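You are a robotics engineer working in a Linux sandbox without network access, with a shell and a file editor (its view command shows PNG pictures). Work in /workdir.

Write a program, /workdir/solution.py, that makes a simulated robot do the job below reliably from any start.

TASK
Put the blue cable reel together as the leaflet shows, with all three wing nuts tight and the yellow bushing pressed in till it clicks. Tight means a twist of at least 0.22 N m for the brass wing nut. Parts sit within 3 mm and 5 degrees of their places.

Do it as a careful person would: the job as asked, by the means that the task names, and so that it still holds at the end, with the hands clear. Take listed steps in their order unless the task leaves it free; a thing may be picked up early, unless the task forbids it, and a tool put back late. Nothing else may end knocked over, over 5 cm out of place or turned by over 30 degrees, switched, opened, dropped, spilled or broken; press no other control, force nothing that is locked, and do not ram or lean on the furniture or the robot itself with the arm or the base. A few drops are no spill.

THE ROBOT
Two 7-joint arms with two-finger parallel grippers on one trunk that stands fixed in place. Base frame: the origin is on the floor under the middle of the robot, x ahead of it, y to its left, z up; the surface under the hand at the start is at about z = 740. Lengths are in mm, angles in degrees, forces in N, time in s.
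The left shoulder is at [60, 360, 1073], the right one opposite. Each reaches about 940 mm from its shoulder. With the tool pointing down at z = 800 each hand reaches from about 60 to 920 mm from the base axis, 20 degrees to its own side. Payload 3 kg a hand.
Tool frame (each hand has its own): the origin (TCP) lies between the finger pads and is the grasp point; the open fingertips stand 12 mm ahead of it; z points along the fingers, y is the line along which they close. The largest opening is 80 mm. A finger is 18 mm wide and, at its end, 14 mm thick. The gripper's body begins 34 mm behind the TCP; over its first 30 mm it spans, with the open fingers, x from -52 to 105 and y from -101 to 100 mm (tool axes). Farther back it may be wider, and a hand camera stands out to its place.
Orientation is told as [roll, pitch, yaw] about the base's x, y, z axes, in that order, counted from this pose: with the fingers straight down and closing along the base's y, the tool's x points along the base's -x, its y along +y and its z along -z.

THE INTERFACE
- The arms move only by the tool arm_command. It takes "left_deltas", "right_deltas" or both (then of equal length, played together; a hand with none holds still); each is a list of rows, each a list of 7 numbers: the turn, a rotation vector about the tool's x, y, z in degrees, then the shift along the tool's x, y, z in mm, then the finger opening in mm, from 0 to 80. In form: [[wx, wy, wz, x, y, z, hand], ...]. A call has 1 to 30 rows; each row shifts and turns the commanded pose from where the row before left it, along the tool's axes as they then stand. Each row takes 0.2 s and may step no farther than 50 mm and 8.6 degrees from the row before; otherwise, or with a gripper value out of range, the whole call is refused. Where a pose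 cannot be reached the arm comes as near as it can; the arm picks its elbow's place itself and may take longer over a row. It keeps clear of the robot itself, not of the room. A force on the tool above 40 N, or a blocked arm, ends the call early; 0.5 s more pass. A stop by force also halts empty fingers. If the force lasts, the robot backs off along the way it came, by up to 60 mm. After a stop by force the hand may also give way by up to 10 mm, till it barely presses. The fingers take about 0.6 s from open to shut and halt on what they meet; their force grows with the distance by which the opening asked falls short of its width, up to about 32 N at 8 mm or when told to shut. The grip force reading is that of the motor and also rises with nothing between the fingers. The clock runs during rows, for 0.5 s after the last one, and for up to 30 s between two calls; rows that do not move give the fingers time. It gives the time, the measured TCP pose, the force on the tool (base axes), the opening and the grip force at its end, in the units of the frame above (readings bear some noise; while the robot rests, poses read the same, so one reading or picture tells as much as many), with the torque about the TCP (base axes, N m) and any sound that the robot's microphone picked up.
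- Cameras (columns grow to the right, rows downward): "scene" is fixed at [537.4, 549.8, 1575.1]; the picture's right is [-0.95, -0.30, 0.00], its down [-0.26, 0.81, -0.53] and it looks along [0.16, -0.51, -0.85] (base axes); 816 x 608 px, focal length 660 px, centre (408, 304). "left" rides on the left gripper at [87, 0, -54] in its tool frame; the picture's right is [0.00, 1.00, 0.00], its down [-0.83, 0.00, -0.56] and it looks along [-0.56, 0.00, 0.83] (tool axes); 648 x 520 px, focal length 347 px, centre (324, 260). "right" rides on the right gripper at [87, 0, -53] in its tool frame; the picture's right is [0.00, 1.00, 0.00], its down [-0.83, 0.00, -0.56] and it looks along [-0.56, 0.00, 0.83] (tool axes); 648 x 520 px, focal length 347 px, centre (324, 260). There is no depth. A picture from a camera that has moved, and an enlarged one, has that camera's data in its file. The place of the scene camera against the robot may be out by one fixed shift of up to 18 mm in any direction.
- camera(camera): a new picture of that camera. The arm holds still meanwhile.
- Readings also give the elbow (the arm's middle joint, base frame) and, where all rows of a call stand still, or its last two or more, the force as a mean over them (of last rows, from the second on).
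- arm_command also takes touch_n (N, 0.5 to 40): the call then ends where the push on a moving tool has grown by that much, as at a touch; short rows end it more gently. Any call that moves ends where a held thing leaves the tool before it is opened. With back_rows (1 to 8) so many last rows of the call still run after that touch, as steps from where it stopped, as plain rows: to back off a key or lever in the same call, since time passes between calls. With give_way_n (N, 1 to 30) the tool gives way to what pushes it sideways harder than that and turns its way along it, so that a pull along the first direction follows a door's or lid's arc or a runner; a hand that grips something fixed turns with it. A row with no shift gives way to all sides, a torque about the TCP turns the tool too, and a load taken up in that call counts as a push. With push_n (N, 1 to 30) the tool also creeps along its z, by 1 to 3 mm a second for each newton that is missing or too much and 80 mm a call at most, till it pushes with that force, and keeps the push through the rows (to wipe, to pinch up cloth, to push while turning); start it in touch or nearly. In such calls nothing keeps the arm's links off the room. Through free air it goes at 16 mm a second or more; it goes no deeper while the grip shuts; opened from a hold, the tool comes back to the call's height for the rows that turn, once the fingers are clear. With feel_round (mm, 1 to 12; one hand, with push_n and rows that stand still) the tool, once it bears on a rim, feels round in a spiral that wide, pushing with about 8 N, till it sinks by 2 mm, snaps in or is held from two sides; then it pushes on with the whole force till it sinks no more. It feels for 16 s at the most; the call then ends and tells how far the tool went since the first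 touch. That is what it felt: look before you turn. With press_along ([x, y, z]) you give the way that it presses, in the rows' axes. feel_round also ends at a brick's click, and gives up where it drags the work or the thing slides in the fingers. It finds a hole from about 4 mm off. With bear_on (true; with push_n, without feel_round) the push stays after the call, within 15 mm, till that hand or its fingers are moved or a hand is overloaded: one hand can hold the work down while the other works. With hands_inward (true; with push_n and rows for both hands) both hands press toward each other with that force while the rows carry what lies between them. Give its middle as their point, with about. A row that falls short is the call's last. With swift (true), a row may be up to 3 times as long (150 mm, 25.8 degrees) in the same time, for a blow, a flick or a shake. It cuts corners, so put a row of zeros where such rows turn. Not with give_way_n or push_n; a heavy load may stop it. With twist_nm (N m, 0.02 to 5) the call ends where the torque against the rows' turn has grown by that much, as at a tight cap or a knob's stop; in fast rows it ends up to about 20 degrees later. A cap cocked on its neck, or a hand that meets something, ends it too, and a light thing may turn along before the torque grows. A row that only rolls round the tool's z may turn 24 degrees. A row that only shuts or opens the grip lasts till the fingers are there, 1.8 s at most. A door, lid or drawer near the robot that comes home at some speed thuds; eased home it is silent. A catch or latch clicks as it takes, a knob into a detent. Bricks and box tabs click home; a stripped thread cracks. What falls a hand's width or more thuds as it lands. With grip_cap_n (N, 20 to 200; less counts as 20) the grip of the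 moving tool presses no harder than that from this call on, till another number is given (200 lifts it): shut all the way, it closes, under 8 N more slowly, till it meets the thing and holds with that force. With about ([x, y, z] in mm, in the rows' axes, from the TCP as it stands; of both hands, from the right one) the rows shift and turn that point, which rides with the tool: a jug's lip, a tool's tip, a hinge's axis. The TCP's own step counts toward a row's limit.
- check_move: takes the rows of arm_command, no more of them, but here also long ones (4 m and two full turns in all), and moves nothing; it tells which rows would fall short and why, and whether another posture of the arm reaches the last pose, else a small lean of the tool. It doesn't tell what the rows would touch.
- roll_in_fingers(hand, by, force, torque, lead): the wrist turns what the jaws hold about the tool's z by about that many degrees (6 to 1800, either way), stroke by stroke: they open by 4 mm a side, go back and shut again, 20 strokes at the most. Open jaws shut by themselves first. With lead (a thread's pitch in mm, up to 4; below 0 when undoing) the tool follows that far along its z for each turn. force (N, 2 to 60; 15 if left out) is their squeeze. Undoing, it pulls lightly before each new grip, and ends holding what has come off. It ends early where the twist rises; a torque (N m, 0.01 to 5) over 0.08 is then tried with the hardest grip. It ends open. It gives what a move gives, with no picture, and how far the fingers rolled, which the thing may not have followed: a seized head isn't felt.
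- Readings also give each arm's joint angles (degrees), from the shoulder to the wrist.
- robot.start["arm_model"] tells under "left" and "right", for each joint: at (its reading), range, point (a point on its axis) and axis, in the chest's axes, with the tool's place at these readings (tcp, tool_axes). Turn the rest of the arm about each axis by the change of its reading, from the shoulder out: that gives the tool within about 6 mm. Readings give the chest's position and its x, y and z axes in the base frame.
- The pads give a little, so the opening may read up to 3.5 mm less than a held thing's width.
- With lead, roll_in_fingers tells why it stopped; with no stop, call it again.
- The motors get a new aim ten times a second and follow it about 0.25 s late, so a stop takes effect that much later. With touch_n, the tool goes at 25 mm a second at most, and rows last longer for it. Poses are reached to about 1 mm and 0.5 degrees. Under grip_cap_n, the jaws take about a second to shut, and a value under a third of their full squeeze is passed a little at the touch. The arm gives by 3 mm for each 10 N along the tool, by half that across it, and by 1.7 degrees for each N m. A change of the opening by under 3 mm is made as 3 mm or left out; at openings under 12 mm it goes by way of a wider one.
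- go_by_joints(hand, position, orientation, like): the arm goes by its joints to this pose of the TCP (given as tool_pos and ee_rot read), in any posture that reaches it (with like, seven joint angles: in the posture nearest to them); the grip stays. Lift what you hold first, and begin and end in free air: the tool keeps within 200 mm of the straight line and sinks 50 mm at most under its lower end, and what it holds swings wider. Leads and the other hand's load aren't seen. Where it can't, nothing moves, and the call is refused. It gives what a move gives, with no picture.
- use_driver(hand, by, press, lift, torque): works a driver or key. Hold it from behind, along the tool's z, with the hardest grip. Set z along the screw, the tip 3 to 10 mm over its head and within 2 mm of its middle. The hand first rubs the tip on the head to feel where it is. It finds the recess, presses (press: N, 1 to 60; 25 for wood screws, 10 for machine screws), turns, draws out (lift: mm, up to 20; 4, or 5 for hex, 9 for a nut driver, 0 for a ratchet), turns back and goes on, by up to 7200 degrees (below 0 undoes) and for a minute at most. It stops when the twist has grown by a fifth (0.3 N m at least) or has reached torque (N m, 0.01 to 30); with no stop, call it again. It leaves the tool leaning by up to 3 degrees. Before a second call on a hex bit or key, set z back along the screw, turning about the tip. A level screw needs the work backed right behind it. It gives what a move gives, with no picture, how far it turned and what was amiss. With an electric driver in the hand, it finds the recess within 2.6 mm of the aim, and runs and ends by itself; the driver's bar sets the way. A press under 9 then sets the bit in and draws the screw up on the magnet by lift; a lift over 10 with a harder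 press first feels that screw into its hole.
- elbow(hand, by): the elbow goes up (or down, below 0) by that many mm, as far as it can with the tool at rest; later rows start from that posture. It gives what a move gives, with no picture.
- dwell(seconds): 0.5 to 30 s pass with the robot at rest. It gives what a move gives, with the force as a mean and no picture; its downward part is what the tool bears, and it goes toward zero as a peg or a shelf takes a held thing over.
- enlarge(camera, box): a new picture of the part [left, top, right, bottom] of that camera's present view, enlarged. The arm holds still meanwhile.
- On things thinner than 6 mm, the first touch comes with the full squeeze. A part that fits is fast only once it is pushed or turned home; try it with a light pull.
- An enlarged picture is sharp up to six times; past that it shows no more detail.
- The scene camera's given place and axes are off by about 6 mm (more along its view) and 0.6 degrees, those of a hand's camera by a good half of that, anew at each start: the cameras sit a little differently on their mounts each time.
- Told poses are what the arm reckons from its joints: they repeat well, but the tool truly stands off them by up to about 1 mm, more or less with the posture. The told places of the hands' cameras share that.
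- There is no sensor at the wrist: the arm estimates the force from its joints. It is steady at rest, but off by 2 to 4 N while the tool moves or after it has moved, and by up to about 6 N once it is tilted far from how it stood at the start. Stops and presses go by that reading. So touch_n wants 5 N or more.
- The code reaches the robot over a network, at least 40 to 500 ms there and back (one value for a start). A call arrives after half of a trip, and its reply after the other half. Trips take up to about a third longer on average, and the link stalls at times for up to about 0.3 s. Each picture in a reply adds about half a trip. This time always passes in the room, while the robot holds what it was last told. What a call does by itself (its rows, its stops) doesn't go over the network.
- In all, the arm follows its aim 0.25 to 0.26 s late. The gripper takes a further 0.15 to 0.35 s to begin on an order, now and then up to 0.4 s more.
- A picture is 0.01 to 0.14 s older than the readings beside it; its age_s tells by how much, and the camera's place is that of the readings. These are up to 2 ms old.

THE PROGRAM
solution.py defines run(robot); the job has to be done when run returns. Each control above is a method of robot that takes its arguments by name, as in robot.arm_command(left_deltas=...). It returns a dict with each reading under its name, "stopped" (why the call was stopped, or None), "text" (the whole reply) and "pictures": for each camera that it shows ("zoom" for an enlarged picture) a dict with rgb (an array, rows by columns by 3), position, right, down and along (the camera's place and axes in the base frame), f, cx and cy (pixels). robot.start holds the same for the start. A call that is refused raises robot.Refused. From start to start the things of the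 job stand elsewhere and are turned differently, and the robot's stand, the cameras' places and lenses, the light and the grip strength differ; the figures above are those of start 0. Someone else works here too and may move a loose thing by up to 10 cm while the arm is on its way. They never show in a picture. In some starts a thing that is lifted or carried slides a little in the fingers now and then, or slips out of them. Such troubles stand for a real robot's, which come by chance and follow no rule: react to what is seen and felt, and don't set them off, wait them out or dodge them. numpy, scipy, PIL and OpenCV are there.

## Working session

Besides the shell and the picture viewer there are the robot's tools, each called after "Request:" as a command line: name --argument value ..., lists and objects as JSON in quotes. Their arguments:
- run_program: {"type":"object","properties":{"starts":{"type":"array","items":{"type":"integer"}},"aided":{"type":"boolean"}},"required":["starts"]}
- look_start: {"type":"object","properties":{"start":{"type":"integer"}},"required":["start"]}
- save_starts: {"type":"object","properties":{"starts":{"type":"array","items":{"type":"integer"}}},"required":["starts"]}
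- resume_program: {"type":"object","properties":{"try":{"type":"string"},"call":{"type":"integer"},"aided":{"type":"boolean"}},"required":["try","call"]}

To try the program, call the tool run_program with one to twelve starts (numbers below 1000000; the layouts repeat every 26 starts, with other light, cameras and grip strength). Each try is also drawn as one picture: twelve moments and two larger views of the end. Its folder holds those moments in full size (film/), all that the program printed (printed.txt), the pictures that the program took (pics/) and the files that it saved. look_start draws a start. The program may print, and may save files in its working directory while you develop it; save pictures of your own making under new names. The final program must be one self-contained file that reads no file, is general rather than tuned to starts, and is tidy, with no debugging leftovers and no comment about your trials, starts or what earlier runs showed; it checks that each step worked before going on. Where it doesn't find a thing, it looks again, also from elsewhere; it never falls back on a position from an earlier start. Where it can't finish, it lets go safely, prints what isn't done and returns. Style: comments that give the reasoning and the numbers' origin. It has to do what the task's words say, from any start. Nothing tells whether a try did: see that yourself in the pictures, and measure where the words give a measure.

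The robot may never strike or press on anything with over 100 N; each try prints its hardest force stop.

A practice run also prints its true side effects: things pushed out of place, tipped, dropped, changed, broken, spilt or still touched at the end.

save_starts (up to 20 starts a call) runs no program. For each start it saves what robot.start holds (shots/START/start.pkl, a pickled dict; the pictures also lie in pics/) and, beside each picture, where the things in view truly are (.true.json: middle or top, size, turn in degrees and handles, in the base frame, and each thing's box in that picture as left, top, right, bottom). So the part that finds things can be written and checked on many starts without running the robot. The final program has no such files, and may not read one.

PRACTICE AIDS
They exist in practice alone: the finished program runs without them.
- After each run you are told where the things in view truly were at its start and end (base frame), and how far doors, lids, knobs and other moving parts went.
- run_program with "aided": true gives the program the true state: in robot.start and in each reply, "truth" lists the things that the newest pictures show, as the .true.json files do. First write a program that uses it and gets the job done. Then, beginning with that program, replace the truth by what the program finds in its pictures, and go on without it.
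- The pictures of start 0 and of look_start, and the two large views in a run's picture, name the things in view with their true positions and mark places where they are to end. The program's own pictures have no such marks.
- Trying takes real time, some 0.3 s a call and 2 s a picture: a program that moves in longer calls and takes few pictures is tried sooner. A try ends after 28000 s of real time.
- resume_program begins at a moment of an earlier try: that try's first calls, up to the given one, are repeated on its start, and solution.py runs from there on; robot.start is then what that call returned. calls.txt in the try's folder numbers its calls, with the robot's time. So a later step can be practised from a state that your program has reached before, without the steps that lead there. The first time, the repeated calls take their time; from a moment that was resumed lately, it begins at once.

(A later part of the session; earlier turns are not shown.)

```bash
cd /workdir; cat src/e_job.py
```

```text
# ---------------------------------------------------------------- ways to hold the parts

# pose: the tool in the part's frame; cost: how much worse than the plain hold; opening: to come
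# with; width: what the gripper reads when it has the part.
Hold = collections.namedtuple("Hold", "pose cost opening width")

# Near the top, so that the fingertips stay over the neighbours that the part is set between.
PLAIN = {Tube: Hold(hand_pose(83 * UP, 0), 0, 56, 31.8),
         Stave: Hold(hand_pose(92 * UP, 90), 0, 30, 7.2),
         UpperFlange: Hold(hand_pose(29.5 * UP, 0), 0, 70, 44.8),
         Nut: Hold(hand_pose(15.5 * UP, 0), 0, 30, 13.6),
         Bushing: Hold(hand_pose(26 * UP, 0), 0, 64, 39.0)}


def fitting_holds(part):
    """The holds from above in which a part can go into its place."""
    plain = PLAIN[part]
    if part is Stave:
        # Off the middle, or leaning, the hand gets to the back of the comb too.
        return [plain._replace(pose=nudge(*Stave.axis) @ nudge(rz=offset) @ nudge(*plain.pose[:3, 3] - Stave.axis, ry=across)
                               @ nudge(rz=yaw) @ DOWN @ nudge(ry=along), cost=3 * abs(offset) + 6 * abs(along) + 20 * abs(across))
                for yaw in (-90, 90) for offset in (0, -10, 10) for along in (0, -8, 8, -15, 15) for across in (0, -3, 3, -6, 6)]
    if part is Nut:
        # The pads hold the hub; the wings fit between them up to 30 degrees askew.
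        return [plain._replace(pose=nudge(rz=yaw + askew) @ plain.pose, cost=10 * abs(askew))
                for yaw in (0, 180) for askew in (0, -18, 18)]
    return [plain._replace(pose=nudge(rz=yaw) @ plain.pose) for yaw in around(12)]


@functools.lru_cache(None)
def all_holds(part):
    """Also the holds from the side, for a part that lies, leans or is hemmed in."""
    plain = PLAIN[part]
    # Lines along which the pads can close: middle, yaw, opening, width.
    pinches = {Tube: [(z * UP, yaw, plain.opening, plain.width) for z in (80, 55) for yaw in around(12)],
               Stave: [((-5.4, 0, z), yaw, 80, 70.0) for z in (84, 66, 48) for yaw in (0, 180)]
               + [(Stave.axis + 71.5 * unit(offset) + 88 * UP, offset + yaw, 22, plain.width) for offset in (0, -18, 18) for yaw in (-90, 90)],
               UpperFlange: [],
               Nut: [(5 * UP, yaw, plain.opening, plain.width) for yaw in (0, 180, 20, 160, 200, 340)]
               + [(14 * UP, yaw, 50, 33.0) for yaw in (90, 270)],
               Bushing: [(16 * UP, yaw, plain.opening, plain.width) for yaw in around(24)]}[part]
    small = part.height < 25
    holds = [Hold(hand_pose(middle, yaw) @ nudge(ry=swing) @ nudge(x=aside, z=-back), 50 + abs(swing) + 5 * (back + abs(aside)), opening, width)
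             for middle, yaw, opening, width in pinches for back in (0, 3, 6, 8, 10, 12, 14) for aside in ((0, -5, 5) if small else (0,))
             for swing in (0, *np.outer((21, 38, 53, 70, 90, 112, 135, 160, 180)[:5 + 4 * small], (-1, 1)).flat)]

    def bites(hold):
        """Whether the part's whole width lies at least 1.5 mm within the pads' rims."""
        x, y, z = apply(inv(hold.pose), skin(part)[0][::5]).T
        between = y[(abs(x) < 7.5) & (z > -8) & (z < FINGERTIP - 1.5)]
        return len(between) > 0 and np.ptp(between) > hold.width - 1.5

    holds = fitting_holds(part) + list(filter(bites, holds))
    return holds + [hold._replace(pose=end_for_end(part) @ hold.pose) for hold in holds if part in (Stave, Tube)]


def rests(part):
    """Attitudes in which a part can be let go, the best first: standing, else lying level.

    The small parts right themselves from a tilt of 45 degrees.
    """
    for angle in {Nut: (0, 20, 33, Nut.on_side), Bushing: (0, 20, 33, 75), UpperFlange: (0,)}.get(part, (0, 90)):
        turns = [nudge(rx=tip) if part is Nut else nudge(ry=tip) for tip in {angle, -angle}]
        turns += [end_for_end(part)] * (part in (Stave, Tube) and angle == 0)
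        # The fingertips may come down 3 mm before the part does.
        yield angle, [nudge(*-apply(turn, UP * part.height / 2)[:2], 3 - apply(turn, skin(part)[0])[:, 2].min()) @ turn for turn in turns]


def squared(held, hold):
    """A part's pose in the tool's frame once the pads have turned it flat to them and centred it."""
    normal = held[:3, :3] @ unit(heading(hold.pose[:3, 1]))
    held = nudge(0, 0, 0, *np.degrees(np.cross(normal, (0, 1, 0)))) @ held
    return nudge(y=-apply(held, hold.pose[:3, 3])[1]) @ held


def approach(part, hold):
    """How far back along its fingers the hand has to start, for the tips to be 6 mm short of the part."""
    points = apply(inv(hold.pose), cloud(part))
    return FINGERTIP + 6 - points[abs(points[:, 0]) < 24, 2].min()


def clicked(reply):
    return re.search("heard:.*(snap|click)", reply["text"])


def about(point, angle):
    """A turn about the vertical through a point."""
    return nudge(*point) @ nudge(rz=angle) @ nudge(*-point)


# ---------------------------------------------------------------- the job

# The least share of a part's edges that has to be met in a picture. Wrong places meet about half.
SURE = {LowerFlange: 0.55, UpperFlange: 0.65, ClosedReel: 0.6, Tube: 0.6, Stave: 0.62, Nut: 0.45, Bushing: 0.5, Rod: 0.4}

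FOUND = {UpperFlange: 0.7, Tube: 0.66, Stave: 0.7, Nut: 0.55, Bushing: 0.6}     # the same, of several pictures at once

# Seats in the lower flange's frame, measured on parts pushed into place.
SEATS = {Tube: [nudge(z=17, rz=yaw) for yaw in around(12)],
         Stave: [nudge(z=8, rz=yaw) @ nudge(*-Stave.axis) for yaw in around(6) + 30],
         UpperFlange: [nudge(z=96, rz=yaw) for yaw in around(3)],
         Nut: [nudge(*rod[:2], 111) for rod in LowerFlange.rods],
         Bushing: [nudge(z=115, rz=yaw) for yaw in around(12)]}


class Thing:
    def __init__(self, part, pose):
        self.part, self.pose = part, pose


class Assembly:
    def __init__(self, robot):
        self.left, self.right = self.arms = Arm(robot, "left"), Arm(robot, "right")
        self.reel = None        # pose of the lower flange
        self.fitted = []        # (part, pose in the lower flange's frame) of all that is in place
        self.loose = []         # the things on the table
        self.busy = None        # the thing that was worked on last

    # ---- what is where

    def arm_on(self, side):
        """The hand on the side with that sign of y, with the other one out of its way."""
        arm, other = self.arms if side > 0 else self.arms[::-1]
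        if other.pose[1, 3] * other.outward < 390 or other.pose[2, 3] < 990:
            other.park()
        return arm

    def on_reel(self):
        return [(part, self.reel @ pose) for part, pose in self.fitted]

    def obstacles(self, but=None):
        return ([(LowerFlange, self.reel)] + self.on_reel()
                + [(thing.part, thing.pose) for thing in self.loose if thing is not but])

    def things(self, part):
        return [thing for thing in self.loose if thing.part is part]

    def seats(self, part):
        return [pose for kind, pose in self.fitted if kind is part]

    def free_seats(self, part):
        return [seat for seat in SEATS[part] if all(apart(seat, taken) > 30 for taken in self.seats(part))]

    @staticmethod
    def look_round(arm, place, yaws=(0, -80), back=120, z=1015):
        """Pictures of the table round a place. At yaw 0 it is seen from the robot's side, at -90 from the arm's own."""
        views = []
        for yaw in np.multiply(yaws, arm.outward):
            arm.travel(arm.within_reach(hand_pose((*(place - back * unit(yaw)[:2]), z), yaw), 60), grip=80)
            views.append(arm.look())
        return views

    @staticmethod
    def detect(part, views, count):
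        """Up to count standing parts of a kind, the surest first."""
        floor = TABLE + 8 * (part is Stave)     # the comb's base is 8 mm thick
        found = []
        finder = yellow_spots if part in (Nut, Bushing) else scan
        guesses = distinct([guess for view in views for guess in finder(part, view, floor, min(count + 2, 5))], 10)
        for guess in guesses:
            # Each picture is fitted on its own, as the cameras need not be calibrated yet. From
            # afar a model is too small to tell anything.
            near = sorted((view for view in views if apart(view.pose, guess) < SIGHT + 1.5 * (part.radius - Nut.radius)
                           and len(view.visible_edges(part, guess)) > 40), key=lambda view: apart(view.pose, guess))
            pose, share = max((locate(part, view, guess, 13, 9 if part is Stave else 180) for view in near[:3]),
                              key=lambda result: result[1], default=(None, 0))
            # The best of several pictures is held to a higher mark.
            if share > SURE[part] + 0.13:
                found.append((pose, share))
                if part is Stave:
                    # The staves are as brown as the table, but each one tells where its neighbours stand.
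                    guesses[:] = distinct(guesses + [pose @ nudge(*step) for step in Comb.steps], 10)
        return distinct([pose for pose, _ in sorted(found, key=lambda item: -item[1])], part.radius)[:count]

    def survey(self):
        """Finds all parts, looking from more places for as long as one is missing."""
        wanted = {LowerFlange: 1, UpperFlange: 1, Tube: 1, Stave: 6, Nut: 3, Bushing: 1}
        found = {part: [] for part in wanted}
        views = []
        for x, y in ((710, 230), (780, 120), (720, 350)):
            for side in (-1, 1):
                views += self.look_round(self.arm_on(side), np.array([x, side * y]))
            found = {part: found[part] if len(found[part]) == count else self.detect(part, views, count)
                     for part, count in wanted.items()}
            missing = [part.name for part, count in wanted.items() if len(found[part]) < count]
            if not missing:
                break
        else:
            raise Stuck("could not find every " + ", ".join(missing))
        self.reel = found.pop(LowerFlange)[0]
        self.loose = [Thing(part, pose) for part, poses in found.items() for pose in poses]
        middle = np.mean(found[Stave], 0)
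        self.loose.append(Thing(Comb, upright(middle[:3, 3], TABLE, heading(middle[:3, 0]))))
        self.stave_side = np.sign(middle[1, 3])

    def guesses(self, thing, views, centre):
        """Poses that the thing might have, in any attitude, within some 140 mm of a place."""
        part, others = thing.part, self.obstacles(thing)
        if part is UpperFlange:
            # It is too broad to rest other than nearly level: low down, or on the staves or rods.
            return [locate(part, view, guess, 10)[0] for view in views[:2] for floor in (0, 12, 100, 114)
                    for guess in scan(part, view, TABLE + floor, 2) if floor < 50 or apart(guess, self.reel) < 100]
        known = [pose for kind, pose in others if kind is part]
        if part in (Nut, Bushing):
            spots = [spot for floor in (TABLE, TABLE + 111) for spot in distinct([spot for view in views for spot in yellow_spots(part, view, floor, 6)], 12)
                     if (floor > TABLE) == (apart(spot, self.reel) < 120) and apart(spot, nudge(*centre)) < 200]
            spots = [spot for spot in spots if all(apart(spot, pose) > 15 for kind, pose in others if kind in (Nut, Bushing))]
            return [pose for spot in spots for pose in hunt(part, views, spot[None, :3, 3], 10, [])]
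        places = grid(120, 40) + (*centre, TABLE)
        relief = Relief([item for item in others if item[0] in (LowerFlange, UpperFlange, Comb)])
        raised = places + np.outer(np.minimum(relief.heights[relief.cells(places)] - TABLE, 16), UP)
        return hunt(part, views, np.unique(np.vstack([places, raised]), axis=0), 20, known)

    def find_again(self, thing):
        """Looks for a thing that is not where it was: there first, then all round. It may have fallen over."""
        part, others = thing.part, self.obstacles(thing)
        for shift in ((0, 0), (0, 0), *170 * unit(around(6) + 30)[:, :2]):
            centre = np.clip(thing.pose[:2, 3] + shift, (620, -450), (840, 450))
            views = self.look_round(self.arm_on(centre[1]), centre, (40, -35, -110, -185), 55, 970)
            near = [item for item in others if apart(item[1], nudge(*centre)) < 330 and item[0] is not Comb]
            fits = [fit_all(part, views, settled(part, guess), near) for guess in self.guesses(thing, views, centre)]
            for pose, share in sorted(fits, key=lambda item: -item[1] - 0.03 * item[0][2, 2]):
                if share > FOUND[part] and not any(alike(part, pose, other) for kind, other in others if kind is part):
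                    thing.pose = settled(part, pose)
                    return
        raise Stuck(f"lost the {part.name}")

    def top_flange(self):
        """The flange by which the reel is seen from above, and its pose in the reel's frame."""
        return (ClosedReel, self.seats(UpperFlange)[0]) if self.seats(UpperFlange) else (LowerFlange, np.eye(4))

    def see_reel(self, view, close=False):
        """Updates the reel's pose from a picture. False if it is not about where it was.

        From close by too little of it is seen to search for it; then it is only trimmed.
        """
        part, local = self.top_flange()
        others = ([item for item in self.on_reel() if item[0] is not UpperFlange]
                  + [(thing.part, thing.pose) for thing in self.loose if apart(thing.pose, self.reel) < 170])
        if close:
            pose, share = fit(part, view, self.reel @ local, (0.5, 0.5, 0.3, 0, 0, 0.1), others)
        else:
            pose, share = locate(part, view, self.reel @ local, 12, 15, others)
        if share > SURE[part]:
            self.reel = at_height(pose @ inv(local), TABLE)
        return share > SURE[part] - 0.2 * close

    def look_at_reel(self, arm, yaw=0.0, z=975.0):
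        """Finds the reel anew from above, also if it has been moved."""
        for _ in range(3):
            arm.travel(arm.within_reach(hand_pose((*(self.reel[:3, 3] - 40 * unit(yaw))[:2], z), yaw)))
            view = arm.look()
            if self.see_reel(view):
                return view
            part, local = self.top_flange()
            for guess in scan(part, view, TABLE + local[2, 3], 2):
                if apart(guess, self.reel) < 150:
                    yaw_before = heading((self.reel @ local)[:3, 0])
                    pose = locate(part, view, guess @ nudge(rz=yaw_before), 12)[0]
                    self.reel = at_height(pose @ inv(local), TABLE)
                    break
            z += 25
        raise Stuck("lost sight of the reel")

    def check_reel(self, arm):
        """Looks whether the parts on top are within the task's 3 mm and 5 degrees; any other is loose again."""
        doubtful = self.fitted[-1:] if self.seats(UpperFlange) else self.fitted
        for yaw in (0, -70 * arm.outward, -140 * arm.outward):
< truncated lines 269-529 >
... if arm.thing.part is UpperFlange or self.see_reel(view, close=True):
                return view
            self.look_at_reel(arm)
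        raise Stuck("lost sight of the reel")

    def lower(self, arm, seat, entry, touch):
        """Lowers the held part by touch from entry mm over its seat. Returns how high it stays."""
        tool = self.reel @ seat @ inv(arm.held)
        for goal in (at_height(tool, max(arm.aim[2, 3], tool[2, 3] + entry + 6)), nudge(z=entry + 3) @ tool, nudge(z=-8) @ tool):
            if arm.move(goal, step=4, rest=1, touch_n=touch)["stopped"]:
                break
        return (arm.pose - tool)[2, 3]

    def insert(self, arm, seat, wait, entry, touch=6):
        """Sets the held part in its seat. wait: where to look at both; entry: the height at which they meet."""
        for shift in [(0, 0), (0, 0), *1.3 * unit(around(4))[:, :2]]:
            self.bring(arm, seat @ wait)
            if -5 < self.lower(arm, seat @ nudge(*shift), entry, touch) < 2.5:
                return
            arm.go(nudge(z=wait[2, 3]) @ at_height(arm.aim, (self.reel @ seat @ inv(arm.held))[2, 3]), step=6)
        raise Astray(arm.thing)

    def let_go(self, arm, seat):
        """Opens just enough to keep off the neighbours."""
        self.loose.remove(arm.thing)
        self.fitted.append((arm.thing.part, seat))
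        arm.set_grip(arm.width + 12)
        arm.go(nudge(z=22) @ arm.aim, step=8)

    # ---- the leaflet's steps

    def fit_tube(self):
        tube = self.things(Tube)[0]
        arm, seat = self.take(tube.pose[1, 3], tube, SEATS[Tube])
        # The spigot stands 13 mm proud of the tube's seat.
        self.insert(arm, seat, nudge(z=21), 13)
        self.let_go(arm, seat)
        self.check_reel(arm)

    def next_slot(self, also_taken=()):
        """A free slot beside the staves that are in, and the turn that makes it face the comb."""
        taken = [*self.seats(Stave), *also_taken]
        free = [slot for slot in SEATS[Stave] if all(apart(slot, other) > 30 for other in taken)]
        beside = [slot for slot in free if any(apart(slot, other) < 80 for other in taken)] or free
        return min(((slot, wrap(60 * self.stave_side - heading((self.reel @ slot)[:3, 0]))) for slot in beside),
                   key=lambda item: abs(item[1] - 20 * self.stave_side * bool(also_taken)), default=(None, None))

    def fit_stave(self):
        """Each stave goes in beside the last, so the leaflet's three neighbours come first."""
        slot, _ = self.next_slot()
        stave = min(self.things(Stave), key=lambda thing: apart(thing.pose, self.reel) + 3 * tilt(thing.pose))
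        arm, slot = self.take(self.stave_side, stave, [slot])
        # It comes in from outside, where its slanting sides leave room, 9 mm over the groove's floor.
        self.insert(arm, slot, nudge(x=20, z=17), 9)
        # By the stave, the reel is turned until the next slot faces the comb. After the last one, two
        # rods are turned to the side that has two wing nuts, by choice the way that draws the hand in.
        turn = self.next_slot([slot])[1]
        if turn is None:
            side = np.sign(np.median([nut.pose[1, 3] for nut in self.things(Nut)]))
            turn = wrap(-90 * side - heading(self.reel[:3, 0]) - 20 * self.stave_side, 120) + 20 * self.stave_side
        shift = (self.best_place() - self.reel)[:3, 3]
        shift *= 15 / max(norm(shift), 15)
        moves = [nudge(*shift * part) @ about(self.reel[:3, 3], np.clip(turn, -75, 75) * part) for part in np.arange(1, 13) / 12]
        tool = arm.pose
        if arm.reaches(moves[-1] @ tool):
            arm.move(*[move @ tool for move in moves], touch_n=14)
            self.reel = upright((arm.pose @ inv(tool) @ self.reel)[:3, 3], TABLE, heading((arm.pose @ inv(tool) @ self.reel)[:3, 0]))
        self.let_go(arm, slot)
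        self.check_reel(arm)

    def fit_upper_flange(self):
        flange = self.things(UpperFlange)[0]
        self.look_at_reel(self.arm_on(flange.pose[1, 3]))
        arm, seat = self.take(flange.pose[1, 3], flange, SEATS[UpperFlange])
        # The rods' tips meet its underside 19 mm before it seats.
        self.insert(arm, seat, nudge(z=32), 20, touch=8)
        self.let_go(arm, seat)
        self.check_reel(arm)

    def hold_reel(self, holder, rod):
        """Presses the reel down with shut fingers, leaning away from the hand that turns a nut."""
        centre = at_height(self.reel, TABLE + 111)[:3, 3]       # on the upper flange's plate
        # At least 130 degrees round from the rod the two hands clear each other.
        angles = [angle for angle in around(36) if abs(wrap(angle - heading(rod - centre))) >= 130]
        for angle in sorted(angles, key=lambda angle: abs(wrap(angle - 95 * holder.outward))):
            tool = hand_pose(centre + 96 * unit(angle) + 14 * UP, angle + 180, 38 * unit(angle + 90))
            outside = nudge(*60 * unit(angle)) @ at_height(tool, 975)
            if holder.reaches(outside, tool):
                holder.travel(outside, grip=0)
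                holder.go(nudge(z=12) @ tool, rest=1)
                if holder.move(nudge(z=-12) @ tool, step=3, touch_n=6)["stopped"]:
                    holder.move(rest=4, push_n=10, bear_on=True, press_along=(-holder.pose[2, :3]).tolist())
                    return outside
        raise Stuck("the other hand cannot hold the reel")

    def start_nut(self, arm, seat):
        """Sets the held nut on its rod, whose tip then reaches 5 mm into it, and gives it half a turn."""
        for _ in range(4):
            view = self.bring(arm, nudge(z=26) @ seat)
            goal = at_height(self.reel @ seat, TABLE)
            rod, share = locate(Rod, view, goal, 7, 0, [(Nut, arm.thing.pose)])
            here = inv(self.reel) @ nudge(*(rod - goal)[:2, 3] * (share > SURE[Rod])) @ self.reel @ seat
            if self.lower(arm, here, 11, 5) > 9:
                arm.move(rest=3, push_n=4, feel_round=2)
            if 3 < (arm.thing.pose - self.reel @ seat)[2, 3] < 9:
                # A light push lets the thread catch.
                arm.move(*[about(arm.thing.pose[:3, 3], -angle) @ arm.aim for angle in range(30, 181, 30)], push_n=3)
                return
            arm.go(nudge(z=20) @ arm.aim, step=6)
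        raise Astray(arm.thing)

    def screw_down(self, arm, holder, nut, first, fresh):
        """Turns a nut on its rod clockwise until it is tight. fresh: it has just had its first half turn.

        Angles count clockwise from the yaw first. The thread has a pitch of 1 mm and is 6 mm long.
        Past the seat the twist was measured to grow by 0.003 N m a degree.
        """
        rod, height = nut.pose[:2, 3], 5.5 if fresh else nut.pose[2, 3] - TABLE - 111
        turned = (first - heading(nut.pose[:3, 0]) + 10) % 180 - 10

        def over(angle, lift=0.0):
            # The fingertips follow the hub down, and stay 5 mm over the flange.
            return hand_pose((*rod, TABLE + 128 + max(height + lift, 2)), first - angle)

        def wind_back(angle, to, lift=0.0):
            # Lifted 19 mm, the fingertips pass over the wings.
            arm.move(over(angle, lift), over(angle, 19), over(to, 19), over(to, 8), over(to, lift), turn=22)
            if (arm.pose - over(to, lift))[2, 3] > 3.5:
                raise Astray(nut)

        if fresh:
            # While the nut runs free, the fingers stand astride its hub and push the wings, which lag
            # 38 degrees behind. At the seat the wings start to press the jaws apart.
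            turned = 180
            arm.set_grip(22)
            arm.go(over(turned), grip=18)
            while arm.squeeze < 2.5 and height > 0:
                wind_back(turned - 20, 0)
                # Near the seat the strokes are cut short, or the whole reel would turn along.
                for turned in range(210 if height > 1 else 70, 211, 70):
                    arm.move(over(turned), turn=22)
                    if arm.squeeze >= 2.5:
                        break
                height -= 0.5
            turned -= 38
            arm.set_grip(24)
            arm.go(over(turned, 6.3))
        else:
            arm.travel(over(turned, 19), grip=24)
            wind_back(turned, turned, 6.3)

        # The rest is done with the reel held and the jaws shut on the wings, level with the rod's tip.
        # 130 degrees past the seat make 0.39 N m.
        outside = self.hold_reel(holder, np.append(rod, 0))
        to_go, twist = 130 if fresh else 30, 0.0
        for _ in range(24):
            if turned > 190:
                wind_back(turned, turned - 180, 6.3)
                turned, height = turned - 180, max(height - 0.5, 0)
            arm.set_grip(0)
            if not 2 < arm.width < 7:
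                break
            goal, shut = min(turned + to_go, 210), arm.width
            stopped = arm.move(over(goal, 6.3), turn=6, twist_nm=1.3)["stopped"]
            loaded, pried = arm.twist, arm.width > shut + 1.5
            arm.set_grip(24)
            # The wrist's friction falsifies the twist reading by up to 0.25 N m, but not its drop on
            # letting go. Pads that pinch the rod as well add about 0.2 N m. To pry the jaws apart takes
            # their 30 N across the 18 mm of a pad.
            twist = 1.0 if stopped else max(loaded - arm.twist - 0.2 * (shut > 4), 0.5 * pried)
            turned, to_go = goal, to_go - (goal - turned)
            if twist > (0.3 if to_go < 1 else 0.7):
                break
            to_go = to_go or np.clip((0.42 - twist) / 0.003, 30, 130)
        arm.set_grip(24)
        arm.rise()
        holder.go(nudge(z=15) @ holder.aim, outside)
        nut.pose = upright(rod, TABLE + 111 + height, yaw_and_lean(arm.pose)[0])
        if twist <= 0.3:
            raise Astray(nut)

    def is_on_rod(self, nut, seat):
        x, y, z = (inv(self.reel @ seat) @ nut.pose)[:3, 3]
        return np.hypot(x, y) < 6 and -4 < z < 10 and nut.pose[2, 2] > 0.95

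    def fit_nut(self):
        pairs = itertools.product(sorted(self.things(Nut), key=lambda thing: thing.pose[1, 3]),
                                  sorted(self.free_seats(Nut), key=lambda seat: (self.reel @ seat)[1, 3]))
        # A nut that a mishap has left on its rod must not be pulled at.
        nut, seat = min(pairs, key=lambda pair: not self.is_on_rod(*pair))
        self.busy, fresh = nut, not self.is_on_rod(nut, seat)
        side = (self.reel @ seat - self.reel)[1, 3]
        arm = self.arm_on(side)
        # Over these strokes the camera stays on the side away from the other hand.
        first = 95 - 90 * np.sign(side)
        if fresh:
            self.look_at_reel(arm)
            arm, seat = self.take(side, nut, [seat @ nudge(rz=first + 6 + flip - heading(self.reel[:3, 0])) for flip in (0, 180)])
            if abs(wrap(yaw_and_lean(self.reel @ seat @ arm.hold.pose)[0] - first)) > 90:
                seat = seat @ nudge(rz=180)
            self.start_nut(arm, seat)
        self.screw_down(arm, self.arms[arm is self.left], nut, first, fresh)
        self.loose.remove(nut)
        self.fitted.append((Nut, upright(seat[:2, 3], 111, heading((inv(self.reel) @ nut.pose)[:3, 0]))))

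    def fit_bushing(self):
        bushing = self.things(Bushing)[0]
        self.look_at_reel(self.arm_on(bushing.pose[1, 3]))
        arm, seat = self.take(bushing.pose[1, 3], bushing, SEATS[Bushing])
        # Set in the collar it rests 1 mm over its seat, with its cap 12 mm over its foot.
        self.insert(arm, nudge(z=1) @ seat, nudge(z=22), 11)
        arm.set_grip(arm.width + 12)
        # Opened by 22 mm, the fingertips bear on the cap on both sides of its bore.
        tool = hand_pose(apply(self.reel @ seat, (Bushing.height + FINGERTIP) * UP), yaw_and_lean(arm.pose)[0])
        # The arm was measured to give by 0.65 mm a newton. Short steps add 4 N each, up to the robot's
        # own stop at 40 N; long ones overrun that stop by up to 12 N, for the stiffest fit of 45 N.
        for step in (2.5, 8, 8):
            arm.go(nudge(z=10) @ tool, step=6)
            arm.set_grip(22)
            reply = arm.move(nudge(z=-6) @ tool, step=2, touch_n=6)
            if abs(arm.pose - tool)[2, 3] > 4:
                arm.rise()
                raise Astray(bushing)
            for _ in range(int(40 / step)):
                if not clicked(reply):
                    reply = arm.press(step)
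                    if reply["stopped"]:
                        break
            if clicked(reply):
                self.loose.remove(bushing)
                self.fitted.append((Bushing, seat))
                arm.rise()
                return
        raise Stuck("the bushing does not click")

    def remaining(self):
        """The parts still to be fitted, in the leaflet's order, each with its step."""
        order = ((Tube, 1, self.fit_tube), (Stave, 6, self.fit_stave), (UpperFlange, 1, self.fit_upper_flange),
                 (Nut, 3, self.fit_nut), (Bushing, 1, self.fit_bushing))
        return [(part, step) for part, count, step in order for _ in range(count - len(self.seats(part)))]

    def assemble(self):
        self.survey()
        self.draw_reel_near()
        self.calibrate_cameras()
        # A part that slips or is moved is an everyday matter; being stuck gets three more tries in all.
        patience = {Astray: 18, Stuck: 3}
        upset = False
        while self.remaining():
            try:
                if upset:
                    self.recover()
                upset = False
                self.remaining()[0][1]()
            except (Astray, Stuck) as mishap:
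                upset, self.busy = True, getattr(mishap, "thing", self.busy)
                patience[type(mishap)] -= 1
                if patience[type(mishap)] < 0:
                    raise
        # A bushing that has clicked must not be pulled at again, so this last look is only for the report.
        arm = self.arm_on(-self.left.pose[1, 3] - self.right.pose[1, 3])
        if not any(self.is_seated(self.look_at_reel(arm, yaw * arm.outward), *self.fitted[-1]) for yaw in (0, -70)):
            raise Stuck("the bushing has clicked, but is not seen in its place")

    def withdraw(self):
        """Takes the hands away. What is still held is let go only once it rests on something."""
        with contextlib.suppress(Stuck, Astray):
            self.free_hands()
        for arm in self.arms:
            with contextlib.suppress(Stuck, Astray):
                if arm.thing:
                    arm.move(at_height(arm.aim, TABLE), step=5, touch_n=6)
                    arm.set_grip(arm.hold.opening)
                arm.park()


def run(robot):
    job = Assembly(robot)
    try:
        job.assemble()
        print("The reel is together.")
    except (Stuck, Astray, robot.Refused) as reason:
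        print(f"Stopped: {reason}. Not fitted: {', '.join(part.name for part, _ in job.remaining()) or 'nothing'}.")
    finally:
        job.withdraw()
```

```bash
cd /workdir; sed -n 265,532p src/e_job.py
```

```text
    def check_reel(self, arm):
        """Looks whether the parts on top are within the task's 3 mm and 5 degrees; any other is loose again."""
        doubtful = self.fitted[-1:] if self.seats(UpperFlange) else self.fitted
        for yaw in (0, -70 * arm.outward, -140 * arm.outward):
            view = self.look_at_reel(arm, yaw)
            doubtful = [item for item in doubtful if not self.is_seated(view, *item)]
            if not doubtful:
                return
        self.fitted = [item for item in self.fitted if all(item is not other for other in doubtful)]
        strays = [Thing(part, self.reel @ seat) for part, seat in doubtful]
        self.loose += strays
        for thing in strays:
            self.busy = thing
            self.find_again(thing)

    def is_seated(self, view, part, seat):
        part, goal = ClosedReel if part is UpperFlange else part, self.reel @ seat
        others = [item for item in self.on_reel() if apart(item[1], goal) > 1]
        pose, share = fit(part, view, goal, (2, 2, 2, 1.5, 1.5, 2 if part.symmetry else 0), others)
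        miss = inv(goal) @ pose
        return share > SURE[part] and norm(miss[:3, 3]) < 3 and norm(turn_of(miss)) < 4

    # ---- getting ready

    def best_place(self):
        """Where the reel is in reach of both hands and leaves the most room round the other parts."""
        room = {Nut: 115, Bushing: 75}      # from the rim, for the hand's body beside them
        outlines = [apply(thing.pose, cloud(thing.part)[:2000])[:, :2] for thing in self.loose]

        def cost(place):
            # The farthest wing nut stands some 40 mm beyond the middle.
            total = sum(3 * max(apart(place, arm.shoulder) - (REACH - 50), 0) for arm in self.arms) + 0.1 * apart(place, self.reel)
            way = np.linspace(self.reel[:2, 3], place[:2, 3], 6)
            for thing, points in zip(self.loose, outlines):
                if thing is not self.left.thing and thing is not self.right.thing:
                    gaps = norm(points[:, None] - way, axis=2).min(0) - LowerFlange.radius
                    total += 50 * max(min(15, gaps[0] - 2) - gaps.min(), 0)
                    total += max(room.get(thing.part, -100) - apart(place, thing.pose) + LowerFlange.radius, 0) / 2
            return total

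        # No nearer than x = 670, where the arms still have room to work side by side.
        return min((upright((x, y), TABLE) for x in range(670, 810, 6) for y in range(-60, 81, 6)), key=cost)

    def draw_reel_near(self):
        """Slides the lower flange into the hands' common reach by one of its rods."""
        arm = self.arm_on(self.stave_side)
        for _ in range(3):
            self.look_at_reel(arm)
            shift = (self.best_place() - self.reel)[:3, 3]
            if norm(shift) < 12:
                return
            # Drawn by the leading rod, the flange follows without turning.
            rod = max(apply(self.reel, LowerFlange.rods), key=lambda rod: rod @ shift)
            yaw = heading(rod - self.reel[:3, 3])
            tool = min((hand_pose(rod + 100 * UP, yaw + flip) for flip in (0, 180)), key=lambda t: abs(arm.wrist(t)))
            arm.travel(at_height(tool, TABLE + 150), grip=36)
            before = self.reel
            if not self.see_reel(arm.look()):
                continue
            tool = self.reel @ inv(before) @ tool
            arm.go(at_height(tool, TABLE + 150))
            if not arm.move(tool, step=8, touch_n=8)["stopped"]:
                arm.set_grip(0)
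                if arm.width > 3:
                    arm.move(nudge(*shift) @ arm.aim, step=8, touch_n=12)
                    self.reel = nudge(*(arm.pose - tool)[:2, 3]) @ self.reel
                arm.set_grip(30)
        self.look_at_reel(arm)

    def calibrate_cameras(self):
        for side in (-self.stave_side, self.stave_side):
            arm = self.arm_on(side)
            views = [self.look_at_reel(arm, yaw * arm.outward, z) for yaw, z in ((55, 950), (-25, 975), (-110, 930), (-190, 960))]
            self.reel, share = calibrate(views, self.reel)
            if share < SURE[LowerFlange]:
                raise Stuck(f"the {arm.side} camera's pictures do not agree")

    # ---- taking a part

    def choose_hold(self, arm, thing, holds, targets):
        """The best hold that is clear and in reach where the thing is and at one of the targets, and that target."""
        obstacles = self.obstacles(thing)

        def strain(tool):
            stretch, wrist = arm.stretch(tool), abs(arm.wrist(tool))
            if stretch > 8 or wrist > 170 or tool[2, 2] > -0.05:
                return np.inf
            return 10 * max(stretch + 8, 0) + wrist / 5 + 5 * max(wrist - 145, 0)

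        @functools.lru_cache(None)
        def can_take(index):
            hold = holds[index]
            tool = thing.pose @ hold.pose
            hover = tool @ nudge(z=-approach(thing.part, hold) - 12)
            return (all(is_clear(nudge(z=z) @ pose, hold.opening, obstacles) for z in (0, 40, 80) for pose in (tool, hover))
                    and arm.reaches(at_height(hover, CRUISE), hover, tool))

        ranked = []
        for index, hold in enumerate(holds):
            tool = thing.pose @ hold.pose
            if is_clear(tool, hold.opening, ()) and (first := hold.cost + strain(tool)) < np.inf:
                ranked += [(first + strain(target @ hold.pose), index, target) for target in targets]
        tries = 0
        for cost, index, target in sorted(ranked, key=lambda item: item[0]):
            hold = holds[index]
            if cost < np.inf and tries < 25 and is_clear(target @ hold.pose, hold.width + 10, obstacles, 1) and can_take(index):
                tools = [pose @ hold.pose for pose in (thing.pose, target)]
                if arm.reaches(*[at_height(tool, z) for tool in tools for z in (CRUISE, tool[2, 3], CRUISE)]):
                    return hold, target
                tries += 1
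        return None, None

    def grip(self, arm, thing, hold):
        """Looks closely, grips the thing and lifts it off."""
        part, back = thing.part, approach(thing.part, hold)
        arm.travel(thing.pose @ hold.pose @ nudge(z=-back - 12), grip=hold.opening)
        view, pose = arm.look(), thing.pose
        if pose[2, 2] > 0.9995:
            pose, share = locate(part, view, pose, 12, 16)
            if part is Stave:       # it may lean in the comb
                pose, share = fit(part, view, pose, (1, 1, 0.3, 0.3, 1.5, 2))
        else:
            pose, share = fit(part, view, pose, (1, 1, 0.3, 0.3, 0.3, 1), frame=nudge(*apply(pose, UP * part.height / 2)))
        tool = pose @ hold.pose
        if share < SURE[part] or not is_clear(nudge(z=1) @ tool, hold.opening, self.obstacles(thing), 1):
            raise Astray(thing)
        thing.pose = pose
        arm.go(tool @ nudge(z=-back))
        # A low thing that lies is taken as deep as can be: with the fingertips on its floor.
        room = apply(tool, under_hand(hold.opening))[:, 2].min() - apply(pose, cloud(part))[:, 2].min()
        sink = room + 5 if pose[2, 2] < 0.9 and 0 < room < 3.5 else 0
        arm.move(tool, nudge(z=-sink) @ tool, step=5, touch_n=6 if sink else 8)
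        if norm((arm.pose - tool)[:3, 3]) < 3 + sink:
            arm.set_grip(0)
            if abs(arm.width - hold.width) < 3.5:
                arm.thing, arm.hold, arm.held = thing, hold, squared(inv(arm.pose) @ pose, hold)
                arm.go(nudge(z=6) @ arm.aim, step=3)
                return
            arm.set_grip(hold.opening)
        arm.go(tool @ nudge(z=-back))
        raise Astray(thing)

    def free_spots(self, arm, thing):
        """Places on this arm's side of the table with room all round, the best first."""
        outlines = [(apply(pose, cloud(part)[:2000])[:, :2], 130 if part is LowerFlange else 60) for part, pose in self.obstacles(thing)]

        def cost(place):
            gaps = [norm(points - place[:2, 3], axis=1).min() - thing.part.radius - room for points, room in outlines]
            return apart(place, thing.pose) - 10 * min(*gaps, 0) + 10 * max(apart(place, arm.shoulder) - REACH + 40, 0)

        near = int(570 + max(thing.part.radius, thing.part.height / 3))
        return distinct(sorted((upright((x, y * arm.outward), TABLE) for x in range(near, 860, 15) for y in range(60, 480, 15)), key=cost), 70)[:3]

    def set_down(self, arm, pose):
        """Carries what is held to a pose on the table, lowers it by touch and lets go."""
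        arm.carry(pose, self.obstacles(arm.thing))
        tool = pose @ inv(arm.held)
        arm.move(nudge(z=12) @ tool, step=10, touch_n=8)
        arm.move(nudge(z=-12) @ tool, step=3, touch_n=6)
        back = approach(arm.thing.part, arm.hold)
        arm.set_grip(arm.hold.opening)
        arm.go(arm.aim @ nudge(z=-back), step=10)

    def stand_free(self, thing):
        """Stands a thing that lies or is hemmed in where there is room, or gets it a step nearer to that."""
        part = thing.part
        for (angle, attitudes), side in itertools.product(rests(part), (thing.pose[1, 3], -thing.pose[1, 3])):
            arm = self.arms[int(side < 0)]
            spots = self.free_spots(arm, thing)
            if part.height < 25 and self.seats(UpperFlange) and angle < 45:
                # Beside so low a part the hand can lean far enough only on the brink of the reel.
                spots += [nudge(*95 * unit(way * arm.outward)) @ upright(self.reel[:3, 3], TABLE + 111) for way in (60, 100, 140)]
            targets = [spot @ nudge(rz=yaw) @ attitude for spot in spots for yaw in around(12) for attitude in attitudes]
            hold, target = self.choose_hold(arm, thing, all_holds(part), targets)
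            if hold:
                self.grip(self.arm_on(side), thing, hold)
                self.set_down(arm, target)
                return
        self.drag_free(thing)

    def drag_free(self, thing):
        """Slides a thing that leaves no room for the fingers, with their tips pressed on top of it."""
        obstacles = self.obstacles(thing)
        relief, points = Relief(obstacles), apply(thing.pose, cloud(thing.part))
        middle = points.mean(0)
        top = np.append(middle[:2], points[norm(points[:, :2] - middle[:2], axis=1) < 15, 2].max())
        arm = self.arm_on(middle[1])

        def crowding(shifts):
            moved = points[:300] + shifts[:, None]
            return np.clip(relief.heights[relief.cells(moved)] - moved[..., 2], 0, 10).mean()

        def cost(way):
            """How much it runs into on the way, how much is round it at the end, and how far off it is then."""
            return (3 * crowding(np.linspace(0, way, 8)) + crowding(way + grid(30, 15) - 8 * UP) + norm(way) / 1000
                    + max(apart(nudge(*middle + way), arm.shoulder) - (REACH - 130), 0) / 50)

        # Leaning back, the hand reaches further.
        leans = np.outer((0, 25, 42), unit(heading(middle - arm.shoulder[:3, 3]) - 90))
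        tools = [hand_pose(top + 9 * np.sin(np.radians(norm(lean))) * UP, yaw, lean) @ nudge(z=-FINGERTIP) for lean in leans for yaw in around(24)]
        tools = [tool for tool in sorted(tools, key=lambda tool: 10 * tilt(tool) + abs(arm.wrist(tool)))
                 if arm.stretch(tool) < 8 and is_clear(tool, 14, obstacles, 2) and is_clear(nudge(z=60) @ tool, 14, obstacles, 2)]
        ways = [length * unit(angle) for length in (35, 70, 110) for angle in around(16) if (middle + length * unit(angle))[0] > 590]
        for way, tool in itertools.product(sorted(ways, key=cost), tools):
            if (all(is_clear(nudge(*way * part) @ tool, 14, obstacles, 2) for part in (0.33, 0.67, 1))
                    and arm.reaches(at_height(tool, tool[2, 3] + 100), tool, nudge(*way) @ tool)):
                arm.travel(nudge(z=12) @ tool, grip=14)
                arm.move(nudge(z=-8) @ tool, step=3, touch_n=5)
                arm.move(nudge(*way) @ arm.aim, step=6, push_n=6, press_along=(-arm.pose[2, :3]).tolist())
                arm.rise()
                thing.pose = nudge(*way) @ thing.pose
                return
        raise Stuck(f"no way to grip the {thing.part.name}")

    def take(self, side, thing, seats):
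        """Picks a thing up so that it can go to one of the seats. Returns the arm and that seat."""
        self.busy = thing
        for _ in range(6):
            arm = self.arm_on(side)
            hold, target = self.choose_hold(arm, thing, fitting_holds(thing.part), [self.reel @ seat for seat in seats])
            if hold:
                self.grip(arm, thing, hold)
                return arm, inv(self.reel) @ target
            self.stand_free(thing)
            self.find_again(thing)
        raise Stuck(f"no way to grip the {thing.part.name}")

    def free_hands(self):
        """Stands what is held on the table and lifts both hands, a leaning one last."""
        for arm in sorted(self.arms, key=lambda arm: tilt(arm.pose)):
            if thing := arm.thing:
                foot = apply(thing.pose, cloud(thing.part))[:, 2].min()
                self.set_down(arm, nudge(*(self.free_spots(arm, thing)[0] - at_height(thing.pose, foot))[:3, 3]) @ thing.pose)
            arm.rise()

    def recover(self):
        """After a mishap: frees the hands, and finds the thing concerned and the reel anew."""
        self.free_hands()
        if self.busy in self.loose:
            self.find_again(self.busy)
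        # The hand that is nearer to the middle has the shorter way.
        self.look_at_reel(self.arm_on(-self.left.pose[1, 3] - self.right.pose[1, 3]))

    # ---- putting a part in its place

    @staticmethod
    def see_held(arm):
        """A picture, in which the held part is found: it can slide and swing between the pads."""
        view = arm.look()
        if abs(arm.width - arm.hold.width) > 4:
            raise Astray(arm.thing)
        pose, share = locate_held(arm.thing.part, view, arm.thing.pose)
        if share > 0.4:
            arm.thing.pose, arm.held = pose, inv(arm.pose) @ pose
        return view

    def bring(self, arm, wait):
        """Carries the held part to a pose in the reel's frame and looks at both. Returns the picture."""
        for _ in range(3):
            if apart(arm.thing.pose, self.reel @ wait) > 25:
                arm.carry(self.reel @ wait, self.obstacles(arm.thing))
            arm.move(self.reel @ wait @ inv(arm.held), step=10, rest=2, touch_n=8)
            view = self.see_held(arm)
            # The upper flange hides the reel, which was looked at just before it was fetched.
            if arm.thing.part is UpperFlange or self.see_reel(view, close=True):
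                return view
            self.look_at_reel(arm)
        raise Stuck("lost sight of the reel")
```

```bash
cd /workdir; cat src/a_geometry.py src/d_arm.py
```

```text
"""Puts the blue cable reel together in the leaflet's order: axle tube, three staves, the other
three staves, upper flange, three wing nuts, bushing.

Parts are found with the hand cameras, by fitting models of their edges to the pictures. Each one
is looked at just before it is gripped and again in the fingers, is set down by touch, and is
checked in its place. Lengths are in mm, angles in degrees, forces in N and torques in N m. Poses
are 4 x 4 matrices in the base frame.
"""
import collections
import contextlib
import functools
import itertools
import re

import cv2
import numpy as np
from numpy.linalg import inv, norm
from scipy.ndimage import binary_erosion, gaussian_filter1d, maximum_filter
from scipy.spatial.transform import Rotation

TABLE = 740.0                               # height of the work surface, as the task gives it
DOWN = np.diag([-1.0, 1.0, -1.0, 1.0])      # the tool at orientation [0, 0, 0]
FINGERTIP = 13.3                            # ahead of the TCP, measured by touching the table


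class Stuck(Exception):
    """A step could not be done, retries included."""


class Astray(Exception):
    """A thing is not where it was taken to be, on the table or in the fingers."""

    def __init__(self, thing):
        super().__init__(f"the {thing.part.name} goes astray")
        self.thing = thing


# ---------------------------------------------------------------- poses

def nudge(x=0.0, y=0.0, z=0.0, rx=0.0, ry=0.0, rz=0.0):
    """The pose made of a shift and a rotation vector."""
    pose = np.eye(4)
    pose[:3, :3] = cv2.Rodrigues(np.radians([rx, ry, rz], dtype=float))[0]
    pose[:3, 3] = x, y, z
    return pose


def upright(place, z, yaw=0.0):
    return nudge(place[0], place[1], z, rz=yaw)


def at_height(pose, z):
    return nudge(z=z - pose[2, 3]) @ pose


def apply(pose, points):
    return points @ pose[:3, :3].T + pose[:3, 3]


def unit(angle):
    """Level unit vectors at these headings."""
    angle = np.radians(angle)
    return np.stack([np.cos(angle), np.sin(angle), 0 * angle], -1)


def heading(vector):
    return np.degrees(np.arctan2(vector[1], vector[0]))


def wrap(angle, period=360.0):
    return (angle + period / 2) % period - period / 2


def turn_of(pose):
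    return Rotation.from_matrix(pose[:3, :3]).as_rotvec(degrees=True)


def tilt(pose):
    """Angle between a pose's z and the vertical, whichever way it points."""
    return np.degrees(np.arccos(min(abs(pose[2, 2]), 1.0)))


def apart(a, b):
    """Level distance between two poses."""
    return norm(a[:2, 3] - b[:2, 3])


def distinct(poses, distance):
    """The poses, less those that lie within the distance of an earlier one."""
    kept = []
    for pose in poses:
        if all(apart(pose, other) > distance for other in kept):
            kept.append(pose)
    return kept


def grid(span, step, axes=np.eye(3)[:2]):
    """Shifts on a square grid along two axes."""
    ticks = np.arange(-(span // step), span // step + 1) * step
    return np.array(list(itertools.product(ticks, ticks))) @ axes


# ---------------------------------------------------------------- moving

CRUISE = 930.0      # TCP height at which the empty hand clears the finished reel by 40 mm
REACH = 800.0       # level reach from a shoulder with the fingers down, from the task's figures


def hand_pose(place, yaw, lean=np.zeros(3)):
    """The tool pointing down at a yaw, then leaned by a level rotation vector. The camera looks along the yaw."""
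    return nudge(*place, *lean) @ nudge(rz=yaw) @ DOWN


def yaw_and_lean(tool):
    """The inverse of hand_pose."""
    axis = np.cross(UP, -tool[:3, 2])
    lean = axis / (norm(axis) + 1e-12) * tilt(tool)
    return heading((nudge(0, 0, 0, *-lean) @ tool @ DOWN)[:3, 0]), lean


def is_clear(tool, opening, obstacles, margin=4.0):
    """Whether the hand, and the room behind it, is clear of the table and the obstacles."""
    return (apply(tool, under_hand(opening))[:, 2].min() > TABLE + 0.9
            and not any(in_hand(apply(inv(tool) @ pose, cloud(part)), opening, margin).any()
                        for part, pose in obstacles if apart(pose, tool) < part.radius + 220))


def fell_short(reply):
    return reply["stopped"] or "out of reach" in reply["text"]


class Relief:
    """The height of the tallest obstacle within a margin of each place, on a 2 mm grid."""

    def __init__(self, obstacles, margin=6):
        self.heights = np.full(np.diff(REGION, axis=0)[0] // 2, TABLE, np.float32)
        for part, pose in obstacles:
            points = apply(pose, cloud(part))
            np.maximum.at(self.heights, self.cells(points), points[:, 2])
        self.heights = cv2.dilate(self.heights, cv2.getStructuringElement(cv2.MORPH_ELLIPSE, (margin + 1, margin + 1)))

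    def cells(self, points):
        return tuple(np.clip((points[..., k] - REGION[0, k]) / 2, 0, size - 1).astype(int)
                     for k, size in enumerate(self.heights.shape))

    def lift(self, points):
        """How far these points have to be raised to pass over everything."""
        return (self.heights[self.cells(points)] - points[..., 2]).max()


class Arm:
    def __init__(self, robot, side):
        self.robot, self.side = robot, side
        self.outward = 1 if side == "left" else -1
        self.shoulder = nudge(60, 360 * self.outward, 1073)
        self.mount = np.eye(4)              # the camera's true place against its told one
        self.doubt = 4.0                    # how far that may be out, until it is calibrated
        self.grip = 80.0
        self.thing = self.hold = None       # what is in the fingers, and how it was taken
        self.held = None                    # its pose in the tool's frame
        self.note(robot.start)
        self.aim = self.pose                # where the next row starts from
        self.lens = apply(inv(self.pose), np.array(robot.start["pictures"][side]["position"]))

    def note(self, reply):
        self.pose = nudge(*reply[self.side + "_tool_pos"])
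        self.pose[:3, :3] = Rotation.from_euler("xyz", reply[self.side + "_ee_rot"], degrees=True).as_matrix()
        self.pose = self.pose @ DOWN
        self.width = reply[self.side + "_grip_width"]
        self.squeeze = reply[self.side + "_grasp_force"]
        self.twist = reply[self.side + "_ft_torque"][2]

    def wrist(self, tool):
        """The last joint's angle from the middle of its range: it follows the yaw less the arm's bearing."""
        bearing = heading(tool[:3, 3] - self.shoulder[:3, 3])
        return wrap(yaw_and_lean(tool)[0] - bearing + 45 * self.outward)

    def stretch(self, tool):
        """How far a pose is beyond reach: the wrist lies 210 mm behind the TCP and 88 mm to any side."""
        x, y, z = apply(inv(tool), self.shoulder[:3, 3])
        return np.hypot(np.hypot(x, y) - 88, z + 210) - (REACH - 86)

    def path(self, start, goal, step=45.0, turn=8.0, count=None):
        """Poses on a straight line, turning the way round that avoids the wrist's stop."""
        (yaw, lean), (goal_yaw, goal_lean) = yaw_and_lean(start), yaw_and_lean(goal)
        swing = self.wrist(goal) - self.wrist(start)
        swing += wrap(goal_yaw - yaw - swing)
        shift = goal[:3, 3] - start[:3, 3]
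        count = count or int(max(norm(shift) / step, np.hypot(swing, norm(goal_lean - lean)) / turn) - 1e-6) + 1
        return [hand_pose(start[:3, 3] + shift * part, yaw + swing * part, lean + (goal_lean - lean) * part)
                for part in np.arange(1, count + 1) / count]

    def through(self, goals, step, turn):
        return [pose for start, goal in zip([self.aim, *goals], goals) for pose in self.path(start, goal, step, turn)]

    def rows(self, poses):
        steps = [inv(a) @ b for a, b in zip([self.aim] + poses, poses)]
        return [[*np.round([*turn_of(step), *step[:3, 3]], 4).tolist(), float(self.grip)] for step in steps]

    def command(self, rows, **options):
        """Plays rows; the reply's text covers all the calls that this takes."""
        text = ""
        for first in range(0, len(rows), 30):
            reply = self.robot.arm_command(**{self.side + "_deltas": rows[first:first + 30]}, **options)
            self.note(reply)
            text += reply["text"]
            if fell_short(reply):
                break
        return {**reply, "text": text}

    def move(self, *goals, grip=None, step=45.0, turn=8.0, rest=0, **options):
        """Straight moves through the goals, followed by rest rows. Returns the robot's reply."""
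        goals = goals or [self.aim]
        goal = goals[-1]
        self.grip = self.grip if grip is None else grip
        way = inv(self.aim) @ goal
        reply = self.command(self.rows(self.through(goals, step, turn) + [goal] * rest), **options)
        miss = inv(goal) @ self.pose
        if fell_short(reply) or "push_n" in options:
            self.aim = self.pose
        elif norm(way[:3, 3]) > 3 or norm(turn_of(way)) > 3:
            # Part of the miss is lasting, more so after a long way; the next move makes up for that part.
            self.aim = goal @ nudge(*miss[:3, 3] * (0.8 if norm(way[:3, 3]) > 60 else 0.35), *0.3 * turn_of(miss))
        else:
            self.aim = goal
        if self.thing:
            self.thing.pose = self.pose @ self.held
            if self.width < 1.5 or "left the tool" in reply["text"]:
                lost, self.thing = self.thing, None
                raise Astray(lost)
        return reply

    def go(self, *goals, **options):
        """A move through free air, which has to arrive."""
        reply = self.move(*goals, **options)
        miss = inv(goals[-1]) @ self.pose
        # After a push of 10 N the robot's own aim lies 7 mm from ours, which one move does not make up.
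        if norm(miss[:3, 3]) > (6 if fell_short(reply) else 14) or norm(turn_of(miss)) > 4:
            raise Stuck(f"the {self.side} hand did not get to {goals[-1][:3, 3].round()}: {reply['stopped'] or 'out of reach'}")

    def rise(self, z=CRUISE):
        """Straight up, except that a stretched arm has to draw in a little on the way."""
        if self.pose[2, 3] < z - 3:
            goal = at_height(self.aim, z)
            self.go(nudge(*unit(heading((self.shoulder - goal)[:3, 3])) * max(self.stretch(goal), 0)) @ goal)

    def travel(self, goal, grip=None):
        """Up, across and down, so that the hand passes over everything on the table."""
        # A leaning hand's body hangs lower than its fingers, and so may what it holds.
        z = CRUISE + 1.5 * max(tilt(goal), tilt(self.aim), 20) - 30 + 45 * bool(self.thing)
        self.rise(z)
        self.go(at_height(goal, max(z, goal[2, 3])), grip=grip, rest=1)
        if goal[2, 3] < z:
            self.go(goal, rest=1)

    def carry(self, goal, obstacles):
        """Takes what is held to a pose, round tall things rather than over them, and no higher than need be."""
        # The upper flange sags and sways on its collar, so it is given a wider berth.
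        aside, above = (24, 20) if self.thing.part is UpperFlange else (6, 9)
        start, end, relief = self.aim, goal @ inv(self.held), Relief(obstacles, aside)
        load = apply(self.held, cloud(self.thing.part)[:800])
        # A leaning hand also has to get its wrist past things.
        hand = under_hand(self.width, 260 if max(tilt(start), tilt(end)) > 18 else 35)
        shapes = np.array([np.vstack([load, hand]) @ pose[:3, :3].T for pose in [start] + self.path(start, end, count=24)])
        lowest = TABLE - shapes[:, :len(load), 2].min()

        def height(a, b, shapes):
            return relief.lift(np.linspace([*a[:2, 3], 0], [*b[:2, 3], 0], len(shapes))[:, None] + shapes) + above

        def detours(pose, shape):
            # Only over the strip of the table that the job is known to stand on.
            xs = 600, 800, start[0, 3], end[0, 3]
            vias = [nudge(*length * unit(angle + heading(pose[:3, 0]))) @ pose
                    for length in (45, 100, 160, 220) for angle in around(12)]
            return [(via, height(pose, via, np.array([shape] * 16))) for via in [pose] + vias
                    if min(xs) <= via[0, 3] <= max(xs) and self.stretch(via) <= max(self.stretch(pose), -15)]

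        def route(out, back, middle):
            """The corners of three level legs, and their cost: length, weighted by height."""
            heights = np.maximum.accumulate([start[2, 3], out[1], middle, max(back[1], end[2, 3])])
            corners = [at_height(pose, z) for pose, z in zip((start, out[0], out[0], back[0], back[0], end), heights[1:].repeat(2))]
            points = np.array([pose[:3, 3] for pose in (start, *corners, end)])
            return norm(np.diff(points, axis=0), axis=1) @ (points[1:, 2] / 2 + points[:-1, 2] / 2 - lowest + 20), corners

        best, least = None, np.inf
        pairs = itertools.product(detours(start, shapes[0]), detours(end, shapes[-1]))
        for bound, out, back in sorted(((route(*pair, 0)[0], *pair) for pair in pairs), key=lambda item: item[0]):
            if bound >= least:
                break
            cost, corners = route(out, back, height(out[0], back[0], shapes))
            if cost < least:
                best, least = corners, cost
        # Each rise ends with a row at rest, or the arm would cut the corner.
        self.go(*[best[k] for k in (0, 0, 1, 2, 2, 3, 4, 4, 5)], step=20, turn=7)

    def press(self, depth):
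        """Aims that much further down, whatever is in the way."""
        goal = nudge(z=-depth) @ self.aim
        reply = self.command(self.rows([goal, goal]))
        self.aim = self.pose if reply["stopped"] else goal
        return reply

    def reaches(self, *goals):
        """Whether the hand can go through these poses in turn, clear of the robot itself."""
        rows = self.rows(self.through(goals, 400, 75))[:30]
        return "fall short" not in self.robot.check_move(**{self.side + "_deltas": rows})["text"]

        self.thing = None
        self.move(grip=opening, rest=2)

    def look(self):
        return View(self.robot.camera(camera=self.side)["pictures"][self.side], self)

    def within_reach(self, tool, slack=30):
        """The pose, drawn in towards the shoulder if need be."""
        offset = (tool - self.shoulder)[:2, 3]
        return nudge(*offset * min((REACH - slack) / norm(offset) - 1, 0)) @ tool

    def park(self):
        self.travel(hand_pose((480, 400 * self.outward, 1000), 0))
```

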